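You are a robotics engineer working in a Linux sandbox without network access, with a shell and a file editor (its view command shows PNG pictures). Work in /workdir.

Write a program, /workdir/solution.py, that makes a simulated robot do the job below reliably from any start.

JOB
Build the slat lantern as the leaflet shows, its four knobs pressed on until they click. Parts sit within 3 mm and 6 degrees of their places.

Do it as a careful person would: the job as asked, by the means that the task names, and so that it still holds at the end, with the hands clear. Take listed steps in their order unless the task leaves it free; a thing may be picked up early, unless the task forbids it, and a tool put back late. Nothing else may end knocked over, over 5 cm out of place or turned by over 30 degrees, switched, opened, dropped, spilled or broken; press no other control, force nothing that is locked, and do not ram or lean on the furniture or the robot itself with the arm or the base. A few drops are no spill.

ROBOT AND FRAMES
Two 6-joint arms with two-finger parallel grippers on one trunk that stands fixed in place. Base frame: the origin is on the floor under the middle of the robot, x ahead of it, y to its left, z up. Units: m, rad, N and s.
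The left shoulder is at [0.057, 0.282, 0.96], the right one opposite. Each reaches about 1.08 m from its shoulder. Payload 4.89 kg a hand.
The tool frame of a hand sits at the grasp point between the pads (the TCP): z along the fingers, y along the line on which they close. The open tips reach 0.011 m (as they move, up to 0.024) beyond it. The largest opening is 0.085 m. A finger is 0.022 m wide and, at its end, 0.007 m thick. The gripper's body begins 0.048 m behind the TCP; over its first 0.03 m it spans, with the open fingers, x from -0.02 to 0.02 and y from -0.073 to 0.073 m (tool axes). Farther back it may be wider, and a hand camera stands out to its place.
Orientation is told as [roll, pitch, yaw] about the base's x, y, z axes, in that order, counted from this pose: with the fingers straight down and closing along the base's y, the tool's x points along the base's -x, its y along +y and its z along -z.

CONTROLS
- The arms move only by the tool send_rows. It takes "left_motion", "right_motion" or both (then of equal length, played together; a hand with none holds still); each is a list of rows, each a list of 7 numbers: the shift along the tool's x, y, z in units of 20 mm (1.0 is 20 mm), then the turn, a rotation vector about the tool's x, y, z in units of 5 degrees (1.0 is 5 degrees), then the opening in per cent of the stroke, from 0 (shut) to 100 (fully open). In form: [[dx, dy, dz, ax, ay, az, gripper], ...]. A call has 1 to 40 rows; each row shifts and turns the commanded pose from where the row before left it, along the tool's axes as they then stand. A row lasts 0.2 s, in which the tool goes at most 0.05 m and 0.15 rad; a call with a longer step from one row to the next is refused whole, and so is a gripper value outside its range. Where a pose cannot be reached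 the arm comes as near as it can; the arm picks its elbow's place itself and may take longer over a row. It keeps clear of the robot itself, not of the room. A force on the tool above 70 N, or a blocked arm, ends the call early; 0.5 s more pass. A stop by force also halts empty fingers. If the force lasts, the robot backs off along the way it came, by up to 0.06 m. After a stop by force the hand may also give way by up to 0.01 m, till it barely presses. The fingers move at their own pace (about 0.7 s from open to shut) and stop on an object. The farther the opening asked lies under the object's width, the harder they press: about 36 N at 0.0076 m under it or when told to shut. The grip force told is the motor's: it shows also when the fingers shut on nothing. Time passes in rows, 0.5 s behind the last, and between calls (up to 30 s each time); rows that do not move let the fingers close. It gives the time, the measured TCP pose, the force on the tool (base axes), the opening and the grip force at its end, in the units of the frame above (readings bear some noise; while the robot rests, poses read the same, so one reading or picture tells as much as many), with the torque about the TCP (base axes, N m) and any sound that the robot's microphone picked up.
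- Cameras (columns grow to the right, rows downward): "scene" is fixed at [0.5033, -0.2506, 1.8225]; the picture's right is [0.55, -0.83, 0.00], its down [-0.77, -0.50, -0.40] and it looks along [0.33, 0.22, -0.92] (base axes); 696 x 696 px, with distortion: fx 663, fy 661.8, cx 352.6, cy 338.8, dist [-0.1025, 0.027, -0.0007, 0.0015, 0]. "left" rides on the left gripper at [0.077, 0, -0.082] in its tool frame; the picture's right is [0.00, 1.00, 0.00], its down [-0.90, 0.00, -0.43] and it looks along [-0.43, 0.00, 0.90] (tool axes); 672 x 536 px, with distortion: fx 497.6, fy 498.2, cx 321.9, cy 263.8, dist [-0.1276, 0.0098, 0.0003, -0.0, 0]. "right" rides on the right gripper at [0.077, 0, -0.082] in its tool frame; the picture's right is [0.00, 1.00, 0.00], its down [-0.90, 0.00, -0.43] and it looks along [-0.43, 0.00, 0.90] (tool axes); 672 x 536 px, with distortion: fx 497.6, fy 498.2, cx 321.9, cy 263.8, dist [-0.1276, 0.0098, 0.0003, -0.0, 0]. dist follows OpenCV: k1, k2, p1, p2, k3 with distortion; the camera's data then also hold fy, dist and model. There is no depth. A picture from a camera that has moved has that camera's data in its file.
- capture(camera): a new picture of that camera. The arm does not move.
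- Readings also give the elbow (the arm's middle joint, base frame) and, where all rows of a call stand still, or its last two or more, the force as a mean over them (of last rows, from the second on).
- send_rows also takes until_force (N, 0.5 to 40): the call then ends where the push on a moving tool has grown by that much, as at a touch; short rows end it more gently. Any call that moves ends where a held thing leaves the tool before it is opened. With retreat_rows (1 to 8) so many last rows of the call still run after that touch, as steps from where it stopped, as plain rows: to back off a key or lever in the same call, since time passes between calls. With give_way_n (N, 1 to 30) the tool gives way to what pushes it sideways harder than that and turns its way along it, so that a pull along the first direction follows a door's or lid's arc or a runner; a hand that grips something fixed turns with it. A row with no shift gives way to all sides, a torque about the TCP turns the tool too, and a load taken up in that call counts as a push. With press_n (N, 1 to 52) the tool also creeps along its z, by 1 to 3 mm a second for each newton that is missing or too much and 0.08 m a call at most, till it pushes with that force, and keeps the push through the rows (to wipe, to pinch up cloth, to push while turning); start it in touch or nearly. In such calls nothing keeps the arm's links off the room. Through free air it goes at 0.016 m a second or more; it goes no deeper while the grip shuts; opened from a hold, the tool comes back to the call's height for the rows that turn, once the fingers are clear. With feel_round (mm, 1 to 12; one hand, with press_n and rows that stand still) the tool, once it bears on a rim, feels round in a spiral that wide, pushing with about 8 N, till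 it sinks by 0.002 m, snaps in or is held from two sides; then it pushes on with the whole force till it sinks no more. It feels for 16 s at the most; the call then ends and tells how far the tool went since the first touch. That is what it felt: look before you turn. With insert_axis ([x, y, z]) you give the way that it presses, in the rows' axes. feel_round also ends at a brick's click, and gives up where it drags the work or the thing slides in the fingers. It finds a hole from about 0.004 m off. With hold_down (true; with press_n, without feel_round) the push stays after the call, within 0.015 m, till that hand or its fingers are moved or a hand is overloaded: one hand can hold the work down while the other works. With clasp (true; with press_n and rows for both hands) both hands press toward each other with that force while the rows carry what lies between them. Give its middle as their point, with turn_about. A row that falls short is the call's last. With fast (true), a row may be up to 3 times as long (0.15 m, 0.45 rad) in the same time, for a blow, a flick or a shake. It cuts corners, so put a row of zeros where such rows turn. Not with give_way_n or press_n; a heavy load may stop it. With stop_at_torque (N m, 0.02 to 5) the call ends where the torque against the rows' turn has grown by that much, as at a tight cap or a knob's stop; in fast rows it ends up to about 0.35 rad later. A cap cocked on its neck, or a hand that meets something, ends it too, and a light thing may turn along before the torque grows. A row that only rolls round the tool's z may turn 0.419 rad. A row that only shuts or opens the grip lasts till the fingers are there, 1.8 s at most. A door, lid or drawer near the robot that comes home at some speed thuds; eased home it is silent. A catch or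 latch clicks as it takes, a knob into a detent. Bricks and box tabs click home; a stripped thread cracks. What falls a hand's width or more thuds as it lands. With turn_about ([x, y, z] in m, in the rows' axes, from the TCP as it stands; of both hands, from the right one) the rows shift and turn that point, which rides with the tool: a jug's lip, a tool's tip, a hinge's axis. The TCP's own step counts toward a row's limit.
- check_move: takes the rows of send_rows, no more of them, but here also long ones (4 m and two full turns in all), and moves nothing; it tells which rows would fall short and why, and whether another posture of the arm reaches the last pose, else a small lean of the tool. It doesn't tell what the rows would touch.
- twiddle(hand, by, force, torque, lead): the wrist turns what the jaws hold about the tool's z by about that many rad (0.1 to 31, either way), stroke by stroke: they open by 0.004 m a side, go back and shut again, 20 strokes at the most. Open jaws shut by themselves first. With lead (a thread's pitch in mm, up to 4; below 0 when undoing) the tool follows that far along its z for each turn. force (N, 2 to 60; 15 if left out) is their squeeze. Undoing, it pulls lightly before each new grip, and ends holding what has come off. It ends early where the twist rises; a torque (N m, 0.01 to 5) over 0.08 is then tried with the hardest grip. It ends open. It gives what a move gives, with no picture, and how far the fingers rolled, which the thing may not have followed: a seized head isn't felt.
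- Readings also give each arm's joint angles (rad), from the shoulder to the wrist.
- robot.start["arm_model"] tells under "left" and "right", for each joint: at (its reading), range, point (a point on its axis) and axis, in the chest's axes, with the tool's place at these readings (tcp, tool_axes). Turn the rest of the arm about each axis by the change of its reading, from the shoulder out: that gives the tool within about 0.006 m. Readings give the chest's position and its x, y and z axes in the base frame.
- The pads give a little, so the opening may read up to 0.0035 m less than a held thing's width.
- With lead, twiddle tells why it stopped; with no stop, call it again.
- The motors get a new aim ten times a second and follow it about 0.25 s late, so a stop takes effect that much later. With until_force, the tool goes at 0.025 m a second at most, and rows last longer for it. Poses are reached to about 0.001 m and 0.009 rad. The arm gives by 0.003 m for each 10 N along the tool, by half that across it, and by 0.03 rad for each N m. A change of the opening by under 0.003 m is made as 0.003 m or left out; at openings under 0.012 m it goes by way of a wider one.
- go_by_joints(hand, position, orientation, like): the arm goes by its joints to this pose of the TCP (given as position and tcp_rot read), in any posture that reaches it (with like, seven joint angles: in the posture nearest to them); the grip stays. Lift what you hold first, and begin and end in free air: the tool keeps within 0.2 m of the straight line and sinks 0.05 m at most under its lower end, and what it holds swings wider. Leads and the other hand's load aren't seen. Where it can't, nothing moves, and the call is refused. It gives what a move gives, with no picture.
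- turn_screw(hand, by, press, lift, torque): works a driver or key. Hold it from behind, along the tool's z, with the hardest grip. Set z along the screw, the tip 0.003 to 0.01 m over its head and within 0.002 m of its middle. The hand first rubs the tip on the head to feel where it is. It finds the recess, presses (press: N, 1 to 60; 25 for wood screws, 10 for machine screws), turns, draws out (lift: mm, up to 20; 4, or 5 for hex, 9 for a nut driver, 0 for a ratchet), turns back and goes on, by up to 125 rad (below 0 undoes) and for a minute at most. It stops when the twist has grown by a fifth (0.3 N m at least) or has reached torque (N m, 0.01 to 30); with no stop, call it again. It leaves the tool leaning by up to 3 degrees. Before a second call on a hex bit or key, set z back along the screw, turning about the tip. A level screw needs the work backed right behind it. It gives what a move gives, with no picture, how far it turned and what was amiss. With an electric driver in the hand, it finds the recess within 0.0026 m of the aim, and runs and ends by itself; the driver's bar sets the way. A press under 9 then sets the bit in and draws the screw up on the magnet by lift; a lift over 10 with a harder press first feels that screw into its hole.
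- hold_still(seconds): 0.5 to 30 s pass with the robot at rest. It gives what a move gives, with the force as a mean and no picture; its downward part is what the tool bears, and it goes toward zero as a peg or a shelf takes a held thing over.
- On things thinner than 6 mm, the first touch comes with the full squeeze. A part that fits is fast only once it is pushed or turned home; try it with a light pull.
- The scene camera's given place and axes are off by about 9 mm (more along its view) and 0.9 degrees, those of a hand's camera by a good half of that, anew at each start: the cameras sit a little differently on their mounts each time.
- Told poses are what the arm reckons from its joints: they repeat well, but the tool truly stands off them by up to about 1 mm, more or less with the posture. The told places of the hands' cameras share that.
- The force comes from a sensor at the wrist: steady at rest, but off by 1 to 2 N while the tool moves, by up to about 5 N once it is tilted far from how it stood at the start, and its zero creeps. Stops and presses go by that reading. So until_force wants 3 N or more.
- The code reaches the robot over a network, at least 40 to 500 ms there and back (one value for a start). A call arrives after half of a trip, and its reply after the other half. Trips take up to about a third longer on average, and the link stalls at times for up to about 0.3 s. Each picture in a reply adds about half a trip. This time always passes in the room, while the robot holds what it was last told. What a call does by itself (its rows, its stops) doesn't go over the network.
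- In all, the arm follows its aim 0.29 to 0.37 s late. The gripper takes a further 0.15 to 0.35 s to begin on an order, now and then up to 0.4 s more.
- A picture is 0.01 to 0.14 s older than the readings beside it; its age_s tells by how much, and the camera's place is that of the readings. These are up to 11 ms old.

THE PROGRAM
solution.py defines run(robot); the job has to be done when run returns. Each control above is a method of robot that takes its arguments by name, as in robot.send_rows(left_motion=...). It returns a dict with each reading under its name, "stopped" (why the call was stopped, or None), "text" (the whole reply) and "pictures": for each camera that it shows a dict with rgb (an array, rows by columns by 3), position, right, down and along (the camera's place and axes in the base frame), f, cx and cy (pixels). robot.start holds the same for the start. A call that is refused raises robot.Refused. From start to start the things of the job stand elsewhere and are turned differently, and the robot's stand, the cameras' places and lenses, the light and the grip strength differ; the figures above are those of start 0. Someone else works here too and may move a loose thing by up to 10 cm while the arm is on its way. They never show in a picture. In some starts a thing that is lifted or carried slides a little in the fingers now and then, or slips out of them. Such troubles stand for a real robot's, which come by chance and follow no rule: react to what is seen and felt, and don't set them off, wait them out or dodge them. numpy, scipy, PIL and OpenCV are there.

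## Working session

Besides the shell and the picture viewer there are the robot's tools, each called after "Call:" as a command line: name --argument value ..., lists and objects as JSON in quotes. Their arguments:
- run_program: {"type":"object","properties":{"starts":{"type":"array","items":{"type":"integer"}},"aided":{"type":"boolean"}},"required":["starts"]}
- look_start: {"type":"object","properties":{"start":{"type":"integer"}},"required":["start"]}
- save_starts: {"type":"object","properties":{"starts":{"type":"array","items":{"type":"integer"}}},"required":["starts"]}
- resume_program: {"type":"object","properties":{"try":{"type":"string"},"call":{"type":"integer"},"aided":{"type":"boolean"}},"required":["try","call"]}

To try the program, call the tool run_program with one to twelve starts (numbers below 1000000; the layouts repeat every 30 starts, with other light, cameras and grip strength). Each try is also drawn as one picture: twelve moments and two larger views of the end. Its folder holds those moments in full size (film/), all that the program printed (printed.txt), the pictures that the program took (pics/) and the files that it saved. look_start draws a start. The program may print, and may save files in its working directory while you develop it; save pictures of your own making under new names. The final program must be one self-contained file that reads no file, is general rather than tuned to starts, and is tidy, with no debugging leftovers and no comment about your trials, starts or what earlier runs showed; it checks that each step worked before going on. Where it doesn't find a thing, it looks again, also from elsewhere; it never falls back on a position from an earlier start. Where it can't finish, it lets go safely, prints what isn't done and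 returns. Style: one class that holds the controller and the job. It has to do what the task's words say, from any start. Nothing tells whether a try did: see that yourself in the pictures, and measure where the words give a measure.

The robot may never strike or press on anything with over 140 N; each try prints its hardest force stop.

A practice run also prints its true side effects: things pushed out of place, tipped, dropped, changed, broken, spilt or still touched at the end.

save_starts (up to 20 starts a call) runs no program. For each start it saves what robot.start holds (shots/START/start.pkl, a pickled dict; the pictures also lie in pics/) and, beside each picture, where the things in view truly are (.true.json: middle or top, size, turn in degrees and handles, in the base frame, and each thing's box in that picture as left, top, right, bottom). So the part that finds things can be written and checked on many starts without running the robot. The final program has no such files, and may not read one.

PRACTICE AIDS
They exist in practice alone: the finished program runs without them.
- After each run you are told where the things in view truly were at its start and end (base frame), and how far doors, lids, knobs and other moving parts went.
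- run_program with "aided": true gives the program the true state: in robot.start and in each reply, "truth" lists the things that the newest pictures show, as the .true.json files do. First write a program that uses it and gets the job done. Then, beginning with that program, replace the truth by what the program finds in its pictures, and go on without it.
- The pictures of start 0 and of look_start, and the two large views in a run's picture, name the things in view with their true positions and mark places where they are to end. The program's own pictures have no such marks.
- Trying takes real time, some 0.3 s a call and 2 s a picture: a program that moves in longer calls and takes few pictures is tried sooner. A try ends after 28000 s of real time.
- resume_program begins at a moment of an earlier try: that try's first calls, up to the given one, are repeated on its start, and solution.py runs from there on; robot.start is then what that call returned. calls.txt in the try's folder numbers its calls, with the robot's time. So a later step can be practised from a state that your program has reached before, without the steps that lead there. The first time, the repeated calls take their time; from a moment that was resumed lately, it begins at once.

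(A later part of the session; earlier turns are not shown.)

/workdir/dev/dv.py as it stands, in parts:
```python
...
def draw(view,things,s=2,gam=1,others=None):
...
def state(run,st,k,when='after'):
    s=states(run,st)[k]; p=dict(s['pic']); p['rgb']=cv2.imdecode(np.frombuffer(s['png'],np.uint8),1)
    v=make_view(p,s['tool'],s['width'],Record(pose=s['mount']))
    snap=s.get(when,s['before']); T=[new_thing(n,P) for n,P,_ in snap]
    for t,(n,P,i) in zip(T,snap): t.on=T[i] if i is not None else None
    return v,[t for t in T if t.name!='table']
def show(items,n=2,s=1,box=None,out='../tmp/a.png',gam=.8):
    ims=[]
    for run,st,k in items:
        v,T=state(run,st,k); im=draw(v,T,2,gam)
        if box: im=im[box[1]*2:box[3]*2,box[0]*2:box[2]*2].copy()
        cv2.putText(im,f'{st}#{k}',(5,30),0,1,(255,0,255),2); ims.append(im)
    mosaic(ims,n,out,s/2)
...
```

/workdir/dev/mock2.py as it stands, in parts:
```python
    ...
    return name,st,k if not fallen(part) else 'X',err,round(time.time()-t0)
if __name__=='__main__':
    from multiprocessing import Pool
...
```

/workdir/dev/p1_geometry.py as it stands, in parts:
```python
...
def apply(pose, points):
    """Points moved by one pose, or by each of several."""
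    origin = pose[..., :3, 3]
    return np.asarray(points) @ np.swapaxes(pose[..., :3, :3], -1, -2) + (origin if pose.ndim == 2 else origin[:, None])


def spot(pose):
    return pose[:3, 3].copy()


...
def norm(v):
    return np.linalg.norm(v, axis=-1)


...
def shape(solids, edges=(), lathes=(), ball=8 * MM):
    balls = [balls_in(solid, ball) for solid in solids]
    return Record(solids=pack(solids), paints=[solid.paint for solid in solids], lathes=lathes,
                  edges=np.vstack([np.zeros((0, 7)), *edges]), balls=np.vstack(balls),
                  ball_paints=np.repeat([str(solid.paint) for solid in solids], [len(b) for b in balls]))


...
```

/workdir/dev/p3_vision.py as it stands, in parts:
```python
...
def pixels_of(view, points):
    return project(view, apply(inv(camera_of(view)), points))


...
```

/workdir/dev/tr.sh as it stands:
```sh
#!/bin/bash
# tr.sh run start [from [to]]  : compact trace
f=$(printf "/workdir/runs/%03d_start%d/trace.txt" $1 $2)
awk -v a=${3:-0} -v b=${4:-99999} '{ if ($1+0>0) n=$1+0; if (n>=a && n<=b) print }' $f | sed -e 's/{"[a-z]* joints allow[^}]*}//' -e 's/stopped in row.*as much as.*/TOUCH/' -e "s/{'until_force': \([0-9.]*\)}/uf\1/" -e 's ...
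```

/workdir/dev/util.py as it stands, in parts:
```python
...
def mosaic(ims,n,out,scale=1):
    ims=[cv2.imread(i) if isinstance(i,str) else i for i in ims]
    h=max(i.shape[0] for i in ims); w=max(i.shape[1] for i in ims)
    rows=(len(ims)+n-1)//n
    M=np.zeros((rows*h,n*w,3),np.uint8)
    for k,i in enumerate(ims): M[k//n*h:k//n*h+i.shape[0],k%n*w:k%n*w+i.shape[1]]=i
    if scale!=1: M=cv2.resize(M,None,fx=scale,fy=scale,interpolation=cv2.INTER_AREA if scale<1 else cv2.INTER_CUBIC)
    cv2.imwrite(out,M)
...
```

Call:
run_program --starts '[1,3,8]'

```text
start 1: the program ran to its end; ended at 1096 s after 600 calls; force stops 0; side effects: none; picture: runs/014_start1/film.png
truly, at the start (base frame, m): lantern base middle [0.755, 0.034, 0.754], turned -106.0 degrees; candle dish middle [0.694, -0.392, 0.75], turned 61.0 degrees; pillar candle middle [0.827, -0.218, 0.775], turned -71.0 degrees; corner post middle [0.856, -0.105, 0.83], turned -90.0 degrees; corner post middle [0.732, -0.105, 0.83], turned 0.0 degrees; door post middle [0.918, -0.105, 0.83], turned -90.0 degrees; door post middle [0.794, -0.105, 0.83], turned 90.0 degrees; red slat middle [0.86, 0.232, 0.765], turned -87.0 degrees; red slat middle [0.736, 0.227, 0.765], turned -87.0 degrees; red slat middle [0.952, 0.236, 0.765], turned -87.0 degrees; yellow slat middle [0.798, 0.229, 0.765], turned -87.0 degrees; yellow slat middle [0.983, 0.238, 0.765], turned -87.0 degrees; yellow slat middle [0.891, 0.234, 0.765], turned -87.0 degrees; teal slat middle [0.767, 0.228, 0.765], turned -87.0 degrees; teal slat middle [0.922, 0.235, 0.765], turned -87.0 degrees; teal slat middle [0.829, 0.231, 0.765], turned -87.0 degrees
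truly, at the end (base frame, m): lantern base middle [0.755, 0.034, 0.754], turned -106.0 degrees; candle dish middle [0.694, -0.392, 0.75], turned 61.0 degrees; pillar candle middle [0.809, -0.277, 0.775], turned -74.0 degrees; corner post middle [0.856, -0.105, 0.83], turned -90.0 degrees; corner post middle [0.78, -0.17, 0.752], turned 75.0 degrees; door post middle [0.918, -0.105, 0.83], turned -90.0 degrees; door post middle [0.86, -0.152, 0.752], turned 172.0 degrees; red slat middle [0.852, 0.231, 0.765], turned -88.0 degrees; red slat middle [0.728, 0.227, 0.765], turned -88.0 degrees; red slat middle [0.944, 0.235, 0.766], turned -88.0 degrees; yellow slat middle [0.789, 0.229, 0.766], turned -88.0 degrees; yellow slat middle [0.974, 0.236, 0.765], turned -88.0 degrees; yellow slat middle [0.882, 0.232, 0.766], turned -88.0 degrees; teal slat middle [0.759, 0.228, 0.765], turned -88.0 degrees; teal slat middle [0.912, 0.234, 0.766], turned -88.0 degrees; teal slat middle [0.82, 0.23, 0.766], turned -88.0 degrees
t67 DROPPED red slat
t73 the red slat has slipped out of the fingers
t73 looking for the red slat
t362 the red slat won't go into its old place
t405 OK red slat
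t437 DROPPED knob
t444 the knob has slipped out of the fingers
t444 looking for the knob
t529 OK knob
t554 DROPPED corner post
t560 the corner post has slipped out of the fingers
t560 looking for the corner post
t570 the fallen corner post can't be taken up
t570 the fallen corner post can't be taken up
t602 the fallen corner post can't be taken up
t624 the fallen corner post can't be taken up
t646 the fallen corner post can't be taken up
t668 the fallen corner post can't be taken up
t690 the fallen corner post can't be taken up
t712 the fallen corner post can't be taken up
t712 FAILED corner post the corner post could not be placed
t746 DROPPED candle
t752 the candle has slipped out of the fingers
t752 looking for the candle
t808 OK candle
t837 DROPPED teal slat
t843 the teal slat has slipped out of the fingers
t843 looking for the teal slat
t898 OK teal slat
t926 DROPPED door post
t933 the door post has slipped out of the fingers
t933 looking for the door post
t943 the fallen door post can't be taken up
t943 the fallen door post can't be taken up
t976 the fallen door post can't be taken up
t998 the fallen door post can't be taken up
t1020 the fallen door post can't be taken up
t1042 the fallen door post can't be taken up
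t1064 the fallen door post can't be taken up
t1086 the fallen door post can't be taken up
t1086 FAILED door post the door post could not be placed
t1096 Not done: dish, candle, corner post, door post, corner post, door post, red slat, yellow slat, teal slat, red slat, yellow slat, teal slat, red slat, yellow slat, teal slat, frame, knob, knob's click, knob, knob's click, knob, knob's click, knob, knob's click
end t1096 calls 600 pics 167 cpu 121

start 3: the program ran to its end; ended at 1911 s after 860 calls; force stops 0; side effects: lantern post on the floor; picture: runs/014_start3/film.png
truly, at the start (base frame, m): lantern base middle [0.928, 0.008, 0.754], turned 93.0 degrees; candle dish middle [0.995, -0.339, 0.75], turned -23.0 degrees; pillar candle middle [0.777, -0.399, 0.775], turned 38.0 degrees; corner post middle [0.85, -0.157, 0.83], turned -84.0 degrees; corner post middle [0.727, -0.17, 0.83], turned 6.0 degrees; door post middle [0.911, -0.15, 0.83], turned -84.0 degrees; door post middle [0.788, -0.163, 0.83], turned 96.0 degrees; red slat middle [0.808, 0.188, 0.765], turned -86.0 degrees; red slat middle [0.684, 0.178, 0.765], turned -86.0 degrees; red slat middle [0.9, 0.195, 0.765], turned -86.0 degrees; yellow slat middle [0.746, 0.183, 0.765], turned -86.0 degrees; yellow slat middle [0.931, 0.197, 0.765], turned -86.0 degrees; yellow slat middle [0.839, 0.19, 0.765], turned -86.0 degrees; teal slat middle [0.715, 0.18, 0.765], turned -86.0 degrees; teal slat middle [0.869, 0.192, 0.765], turned -86.0 degrees; teal slat middle [0.777, 0.185, 0.765], turned -86.0 degrees
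truly, at the end (base frame, m): lantern base middle [0.928, 0.008, 0.754], turned 93.0 degrees; candle dish middle [0.995, -0.339, 0.75], turned -23.0 degrees; pillar candle middle [0.769, -0.47, 0.775], turned 48.0 degrees; corner post middle [0.85, -0.157, 0.83], turned -84.0 degrees; corner post middle [0.54, -0.13, 0.012], turned -172.0 degrees; door post middle [0.911, -0.15, 0.83], turned -84.0 degrees; door post middle [0.7, -0.186, 0.778], turned 82.0 degrees; red slat middle [0.808, 0.188, 0.765], turned -86.0 degrees; red slat middle [0.643, 0.18, 0.743], turned -88.0 degrees; red slat middle [0.901, 0.195, 0.765], turned -86.0 degrees; yellow slat middle [0.749, 0.183, 0.765], turned -86.0 degrees; yellow slat middle [0.932, 0.197, 0.765], turned -86.0 degrees; yellow slat middle [0.839, 0.19, 0.765], turned -86.0 degrees; teal slat middle [0.728, 0.186, 0.765], turned -85.0 degrees; teal slat middle [0.87, 0.192, 0.765], turned -86.0 degrees; teal slat middle [0.777, 0.185, 0.765], turned -86.0 degrees
s blocked (forearm on something outside); the commanded pose is now the measured one
t434 looking for the corner post
t474 the corner post is not to be found
t498 looking for the corner post
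t536 the corner post is not to be found
t561 looking for the corner post
t599 the corner post is not to be found
t623 looking for the corner post
t663 the corner post is not to be found
t687 looking for the corner post
t726 the corner post is not to be found
t750 looking for the corner post
t789 the corner post is not to be found
t789 FAILED corner post the corner post could not be placed
t823 DROPPED candle
t830 the candle has slipped out of the fingers
t830 looking for the candle
t887 OK candle
t910 the teal slat has slipped out of the fingers
t910 looking for the teal slat
t944 DROPPED teal slat
t949 the teal slat has slipped out of the fingers
t949 looking for the teal slat
t994 the fallen teal slat can't be taken up
t994 the fallen teal slat can't be taken up
t1018 looking for the corner post
t1058 the corner post is not to be found
t1083 looking for the corner post
t1122 the corner post is not to be found
t1146 looking for the corner post
t1185 the corner post is not to be found
t1209 looking for the corner post
t1247 the corner post is not to be found
t1270 looking for the corner post
t1310 the corner post is not to be found
t1310 FAILED teal slat the teal slat could not be placed
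t1343 DROPPED door post
t1349 the door post has slipped out of the fingers
t1349 looking for the door post
t1405 the door post is not to be found
t1418 looking for the door post
t1454 the door post is not to be found
t1478 looking for the corner post
t1518 the corner post is not to be found
t1542 looking for the corner post
t1580 the corner post is not to be found
t1604 looking for the corner post
t1643 the corner post is not to be found
t1668 looking for the corner post
t1707 the corner post is not to be found
t1731 looking for the corner post
t1770 the corner post is not to be found
t1794 looking for the corner post
t1832 the corner post is not to be found
t1857 looking for the corner post
t1897 the corner post is not to be found
t1897 FAILED door post the door post could not be placed
t1911 Not done: dish, candle, corner post, door post, corner post, door post, red slat, yellow slat, teal slat, red slat, yellow slat, teal slat, red slat, yellow slat, teal slat, frame, knob, knob's click, knob, knob's click, knob, knob's click, knob, knob's click
end t1911 calls 860 pics 323 cpu 435

start 8: the program ran to its end; ended at 818 s after 472 calls; force stops 0; side effects: none; picture: runs/014_start8/film.png
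truly, at the start (base frame, m): lantern base middle [0.81, 0.088, 0.754], turned 84.0 degrees; candle dish middle [0.998, 0.066, 0.75], turned -98.0 degrees; pillar candle middle [0.651, -0.118, 0.775], turned 171.0 degrees; corner post middle [0.865, -0.097, 0.83], turned -82.0 degrees; corner post middle [0.742, -0.115, 0.83], turned 8.0 degrees; door post middle [0.926, -0.088, 0.83], turned -82.0 degrees; door post middle [0.803, -0.106, 0.83], turned 98.0 degrees; red slat middle [0.788, 0.247, 0.765], turned -89.0 degrees; red slat middle [0.664, 0.245, 0.765], turned -89.0 degrees; red slat middle [0.881, 0.249, 0.765], turned -89.0 degrees; yellow slat middle [0.726, 0.246, 0.765], turned -89.0 degrees; yellow slat middle [0.912, 0.249, 0.765], turned -89.0 degrees; yellow slat middle [0.819, 0.248, 0.765], turned -89.0 degrees; teal slat middle [0.695, 0.246, 0.765], turned -89.0 degrees; teal slat middle [0.85, 0.248, 0.765], turned -89.0 degrees; teal slat middle [0.757, 0.247, 0.765], turned -89.0 degrees
truly, at the end (base frame, m): lantern base middle [0.81, 0.088, 0.754], turned 84.0 degrees; candle dish middle [0.998, 0.066, 0.75], turned -98.0 degrees; pillar candle middle [0.85, -0.3, 0.775], turned 149.0 degrees; corner post middle [0.864, -0.097, 0.83], turned -82.0 degrees; corner post middle [0.742, -0.115, 0.83], turned 8.0 degrees; door post middle [0.926, -0.088, 0.83], turned -82.0 degrees; door post middle [0.804, -0.106, 0.83], turned 99.0 degrees; red slat middle [0.788, 0.247, 0.765], turned -89.0 degrees; red slat middle [0.624, 0.251, 0.743], turned -92.0 degrees; red slat middle [0.881, 0.249, 0.765], turned -89.0 degrees; yellow slat middle [0.726, 0.246, 0.765], turned -89.0 degrees; yellow slat middle [0.912, 0.249, 0.765],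 turned -89.0 degrees; yellow slat middle [0.819, 0.248, 0.765], turned -89.0 degrees; teal slat middle [0.665, 0.247, 0.759], turned -87.0 degrees; teal slat middle [0.85, 0.248, 0.765], turned -89.0 degrees; teal slat middle [0.757, 0.247, 0.765], turned -89.0 degrees
t63 DROPPED red slat
t68 the red slat has slipped out of the fingers
t68 looking for the red slat
t93 looking for the red slat
t101 the fallen red slat can't be taken up
t101 the fallen red slat can't be taken up
t122 the fallen red slat can't be taken up
t141 the fallen red slat can't be taken up
t160 the fallen red slat can't be taken up
t179 the fallen red slat can't be taken up
t198 the fallen red slat can't be taken up
t198 FAILED red slat the red slat could not be placed
t228 DROPPED knob
t236 the knob has slipped out of the fingers
t236 looking for the knob
t319 OK knob
t340 DROPPED corner post
t346 the corner post has slipped out of the fingers
t346 looking for the corner post
t395 OK corner post
t418 DROPPED candle
t427 the candle has slipped out of the fingers
t427 looking for the candle
t488 OK candle
t513 DROPPED teal slat
t518 the teal slat has slipped out of the fingers
t518 looking for the teal slat
t541 looking for the teal slat
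t571 the fallen teal slat can't be taken up
t571 the fallen teal slat can't be taken up
t594 the fallen teal slat can't be taken up
t615 the fallen teal slat can't be taken up
t634 the fallen teal slat can't be taken up
t654 the fallen teal slat can't be taken up
t674 the fallen teal slat can't be taken up
t674 FAILED teal slat the teal slat could not be placed
t702 DROPPED door post
t707 the door post has slipped out of the fingers
t707 looking for the door post
t813 OK door post
t818 Not done: dish, candle, corner post, door post, corner post, door post, red slat, yellow slat, teal slat, red slat, yellow slat, teal slat, red slat, yellow slat, teal slat, frame, knob, knob's click, knob, knob's click, knob, knob's click, knob, knob's click
end t818 calls 472 pics 150 cpu 120
```

```bash
cd /workdir/dev && for s in 1 3 8; do echo "== $s"; awk '/LOOK#/{k=$2} /FOUND|TAKE|PRINT.*(DROP|block|met|go into|miss|slid)/{print k,$0}' ../runs/014_start$s/trace.txt | grep -v "FOUND.*None" | sed -e 's/  */ /g; s/LOOK//; s/, /,/g; s/PRINT //' | grep -v -i "candle\|knob" | cut -c1-130 | head -22; done
```

```text
== 1
#5 TAKE red slat left w6 tilt 0->0 its old place cost 1.5
#9 DROPPED red slat
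#12 FOUND red slat ([734.9,226.8,745.8],'z',[-0.17,-0.0,0.99],'x',[-0.05,1.0,-0.0]) 0.97/41
#12 TAKE red slat left w6 tilt 10->0 its old place cost 1.1
#48 the red slat won't go into its old place
#48 TAKE red slat left w6 tilt 10->0 its old place cost 1.5
#76 TAKE corner post right w24 tilt 0->0 its old place cost 0.1
#80 DROPPED corner post
#83 FOUND corner post ([718.0,-152.4,752.6],'z',[0.98,-0.22,-0.01],'x',[0.01,-0.0,1.0]) 0.87/744
#121 TAKE teal slat left w6 tilt 0->0 its old place cost 1.6
#125 DROPPED teal slat
#128 FOUND teal slat ([760.2,234.5,750.4],'z',[-0.01,-0.1,0.99],'x',[0.03,-0.99,-0.1]) 0.97/41
#128 TAKE teal slat left w6 tilt 6->0 its old place cost 2.2
#135 TAKE door post right w24 tilt 0->0 its old place cost 0.0
#139 DROPPED door post
#142 FOUND door post ([796.3,-149.2,751.5],'z',[1.0,-0.05,0.0],'x',[-0.0,-0.02,-1.0]) 0.89/76
== 3
#5 TAKE red slat right w6 tilt 0->0 its old place cost 1.5
#9 DROPPED red slat
#12 FOUND red slat ([622.9,179.3,741.8],'z',[1.0,0.04,0.04],'x',[-0.04,1.0,0.0]) 0.89/29
#61 TAKE corner post right w24 tilt 0->0 its old place cost 0.0
#65 DROPPED corner post
#68 FOUND corner post ([623.4,-262.5,850.8],'z',[-0.21,-0.58,-0.78],'x',[0.01,-0.8,0.6]) 0.81/78
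#68 TAKE corner post right w24 tilt 87->50 its rack cost 1.3
#68 the right arm stopped in row 33 (right hand): the arm was blocked (forearm on something outside); the commanded pose is now th
#68 TAKE corner post right w24 tilt 87->50 its rack cost 1.3
#68 the right arm stopped in row 4 (right hand): the arm was blocked (forearm on something outside); the commanded pose is now the
#148 TAKE teal slat left w6 tilt 0->0 its old place cost 1.5
#154 FOUND teal slat ([715.7,179.0,747.0],'z',[-0.02,0.0,1.0],'x',[0.08,-1.0,0.0]) 0.97/306
#154 TAKE teal slat left w6 tilt 1->0 its old place cost 1.5
#158 DROPPED teal slat
#168 FOUND teal slat ([720.8,185.2,750.8],'z',[0.61,0.04,0.79],'x',[-0.1,1.0,0.02]) 0.97/31
#223 TAKE door post right w24 tilt 0->0 its old place cost 0.0
#227 DROPPED door post
#237 TAKE door post right w24 tilt 0->0 its old place cost 0.0
== 8
#5 TAKE red slat left w6 tilt 0->0 its old place cost 1.6
#9 DROPPED red slat
#12 FOUND red slat ([606.0,251.2,740.9],'z',[0.91,-0.03,0.42],'x',[0.04,1.0,0.0]) 1.00/31
#12 TAKE red slat left w39 tilt 25->90 its rack cost 1.5
#17 FOUND red slat ([643.5,250.2,741.0],'z',[-0.97,0.03,0.22],'x',[-0.04,-1.0,-0.01]) 0.61/498
#58 TAKE corner post right w24 tilt 0->0 its old place cost 0.0
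#62 DROPPED corner post
#65 FOUND corner post ([745.6,-103.4,782.0],'z',[-0.0,0.0,1.0],'x',[1.0,0.02,0.0]) 0.93/710
#65 TAKE corner post right w24 tilt 0->0 its old place cost 0.0
#89 TAKE teal slat left w6 tilt 0->0 its old place cost 1.6
#93 DROPPED teal slat
#96 FOUND teal slat ([646.5,246.2,758.4],'z',[0.94,0.05,0.34],'x',[-0.05,1.0,-0.01]) 1.00/30
#96 TAKE teal slat left w39 tilt 25->75 its rack cost 1.7
#106 FOUND teal slat ([684.4,249.0,753.1],'z',[-0.97,-0.04,0.24],'x',[-0.05,1.0,-0.01]) 0.68/382
#126 TAKE door post right w24 tilt 0->0 its old place cost 0.0
#130 DROPPED door post
#133 FOUND door post ([824.1,-158.8,750.6],'z',[-0.61,-0.79,-0.0],'x',[0.79,-0.61,0.0]) 0.92/78
#133 TAKE door post right w24 tilt 40->50 its rack cost 1.5
#142 TAKE door post right w24 tilt 0->0 its old place cost 0.0
```

```bash
cd /workdir/dev && cat > t26.py <<'E'
from dv import *
def crop(run,st,k,name,h=130):
    v,T=state(run,st,k); 
    c=[t for t in T if t.name==name]; t=min(c,key=lambda t:(t.on is not None,norm(spot(t.pose)-spot(v.tool))))
    im=draw(v,T,2,.8); p=pixels_of(v,apply(t.pose,t.shape.balls[:,:3]).mean(0)[None])[0]
    x,y=np.clip(p,h,(672-h,536-h)).astype(int); im=im[2*(y-h):2*(y+h),2*(x-h):2*(x+h)].copy()
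    cv2.putText(im,f'{st}#{k}',(5,30),0,1,(255,0,255),2); return cv2.resize(im,(380,380),interpolation=cv2.INTER_AREA)
if __name__=='__main__':
    L=[a.split(':') for a in sys.argv[2:]]
    mosaic([crop(int(sys.argv[1]),int(a[0]),int(a[1]),a[2].replace('_',' '),*map(int,a[3:])) for a in L],4,'../tmp/a.png',1)
E
OMP_NUM_THREADS=1 python t26.py 14 1:11:red_slat 1:16:red_slat:200 1:82:corner_post:180 1:141:door_post:180 3:11:red_slat 3:67:corner_post:260 3:167:teal_slat 3:229:door_post:260 8:11:red_slat 8:16:red_slat 8:95:teal_slat 8:105:teal_slat
```

```text
(no output)
```

View /workdir/tmp/a.png

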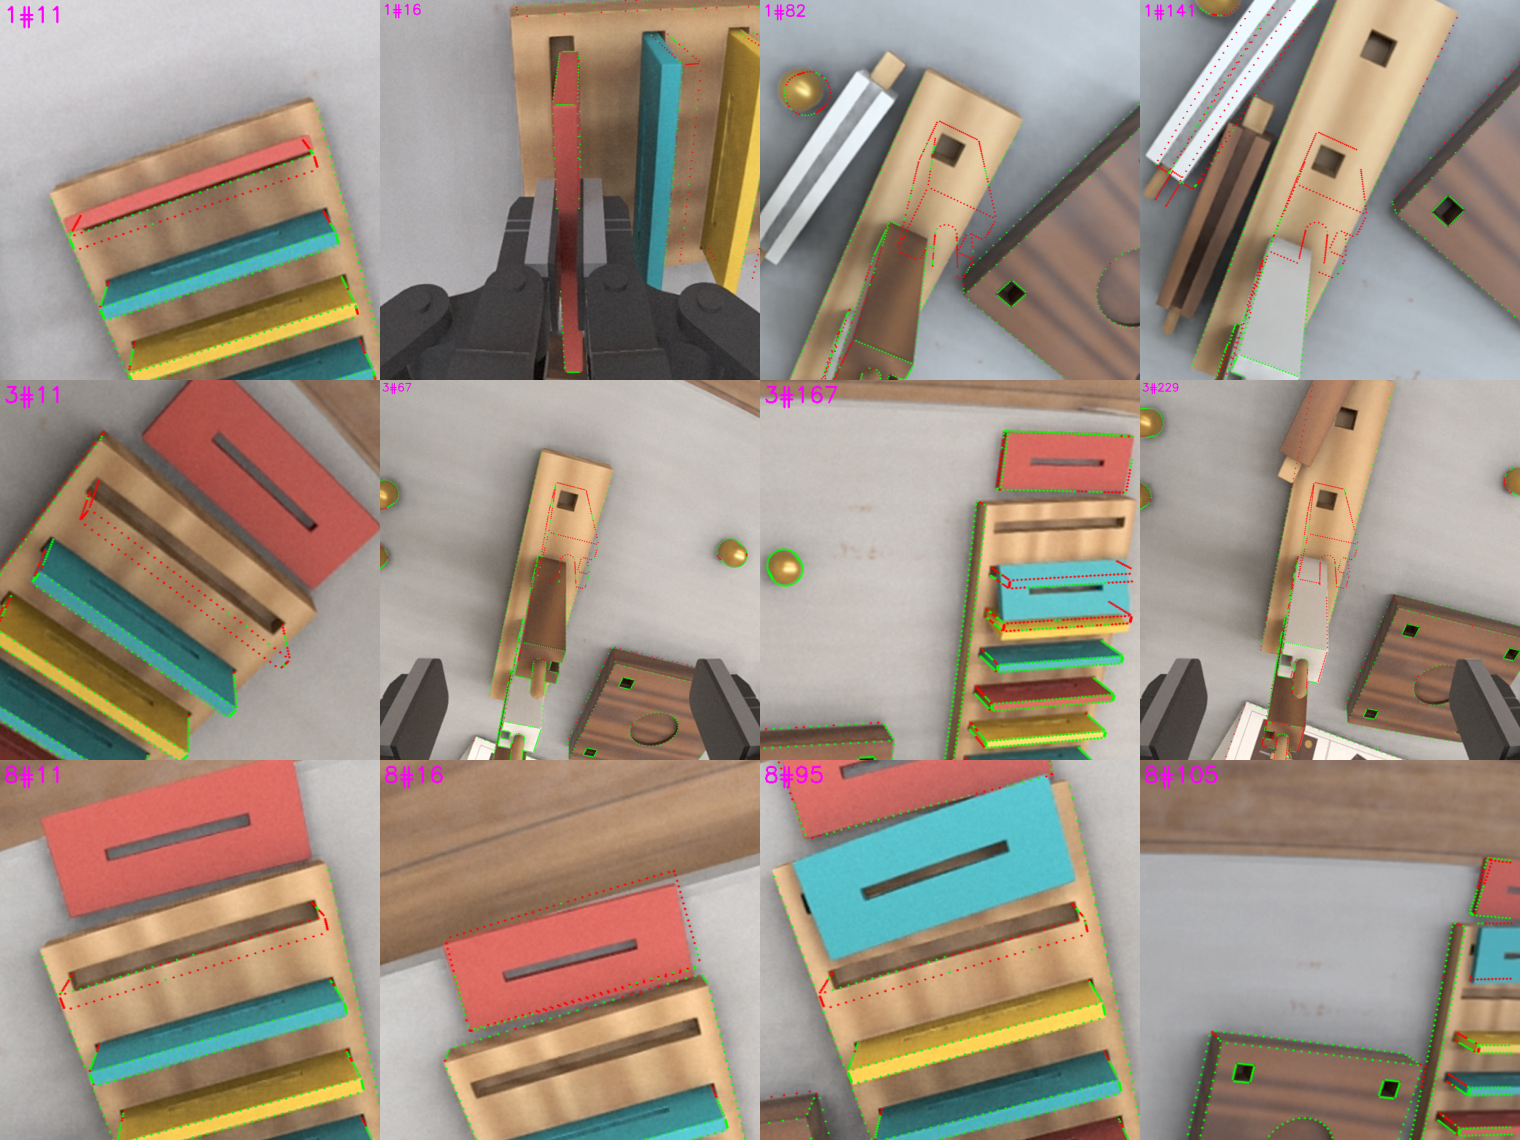

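```bash
cd /workdir/dev && n=$(grep -m1 "LOOK#13 " ../runs/014_start1/trace.txt | cut -d' ' -f1); W=135 ./tr.sh 14 1 $n $((n+14)) | sed 's/bring\/carry\///'; n=$(grep -m1 "LOOK#13 " ../runs/014_start8/trace.txt | cut -d' ' -f1); W=135 ./tr.sh 14 8 $n $((n+4)) | sed 's/bring\/stand_up\/carry\///'
```

```text
41 LOOK#13 left take/take/take/reach_for
 refit red slat d [-0.12,0.19,-0.09] [0.0,0.0,-0.39] sup 0.85/121
42 t92 L take/take/take/reach_for r4 p [719.5,235.1,836.1] F [0.0,0.1,0.2] w 18.1 
43 t94 L take/take/take/reach_for r6 uf6.0 p [723.0,234.5,816.5] F [0.4,0.4,-0.1] w 18.1 
44 LOOK#14 left take/take/take/reach_for
 refit red slat d [0.04,-0.04,0.01] [-0.0,0.0,0.11] sup 0.79/121
45 t97 L take/take/take/reach_for r7 uf6.0 p [726.9,234.1,791.8] F [0.1,0.0,0.1] w 18.1 
46 LOOK#15 left take/take/take/reach_for
 refit red slat d [0.07,-0.26,-0.02] [-0.0,0.01,0.05] sup 0.81/121
47 t98 L take/take/take/reach_for r2 p [726.1,235.0,790.9] F [0.3,0.3,-0.3] w 18.1 
48 t100 L take/take/take/shut_on/set_opening r1 p [726.4,235.0,791.3] F [1.4,0.4,0.8] w 6.0 
49 t102 L take/take/take r5 p [726.1,235.0,813.2] F [0.4,-0.1,-0.7] w 6.0 
50 LOOK#16 left take/take/take
 fit_load red slat d [-0.64,0.09,0.26] [-0.01,0.09,0.05] sup 0.96/41
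51 t104 L put/travel r5 p [736.0,235.0,833.8] F [-0.1,0.0,-0.3] w 6.0 
52 LOOK#17 left put
 fit_load red slat d [-0.04,0.0,0.0] [-0.02,-0.03,-0.02] sup 0.93/41
 refit slat rack d [-5.43,0.02,-0.21] [-0.07,0.0,0.07] sup 0.47/465 0.78/479
53 t107 L put/steer r3 p [729.6,234.9,834.1] F [0.5,0.2,-0.1] w 6.0 
54 t108 L put/steer r2 p [729.6,234.9,833.9] F [0.2,-0.2,-0.2] w 6.0 
55 t110 L put/steer r2 p [729.8,236.3,833.8] F [0.5,0.2,-0.2] w 6.0 
41 LOOK#13 left take/take/take/reach_for
 refit red slat d [-3.25,1.18,0.24] [-0.0,-0.0,2.16] sup 0.49/125 0.58/127
42 t88 L take/take/take/reach_for r3 p [591.5,251.6,809.5] F [0.3,0.2,-0.4] w 54.4 
43 t90 L take/take/take/reach_for r6 uf6.0 p [601.5,252.1,791.9] F [0.1,0.3,-0.3] w 54.4 
44 LOOK#14 left take/take/take/reach_for
 refit red slat d [0.0,0.0,-0.0] [0.0,0.0,0.0] sup 0.41/133 0.39/133
45 t93 L take/take/take/reach_for r7 p [601.1,252.6,862.6] F [0.6,0.3,-0.9] w 54.4 
PRINT looking for the red slat
```

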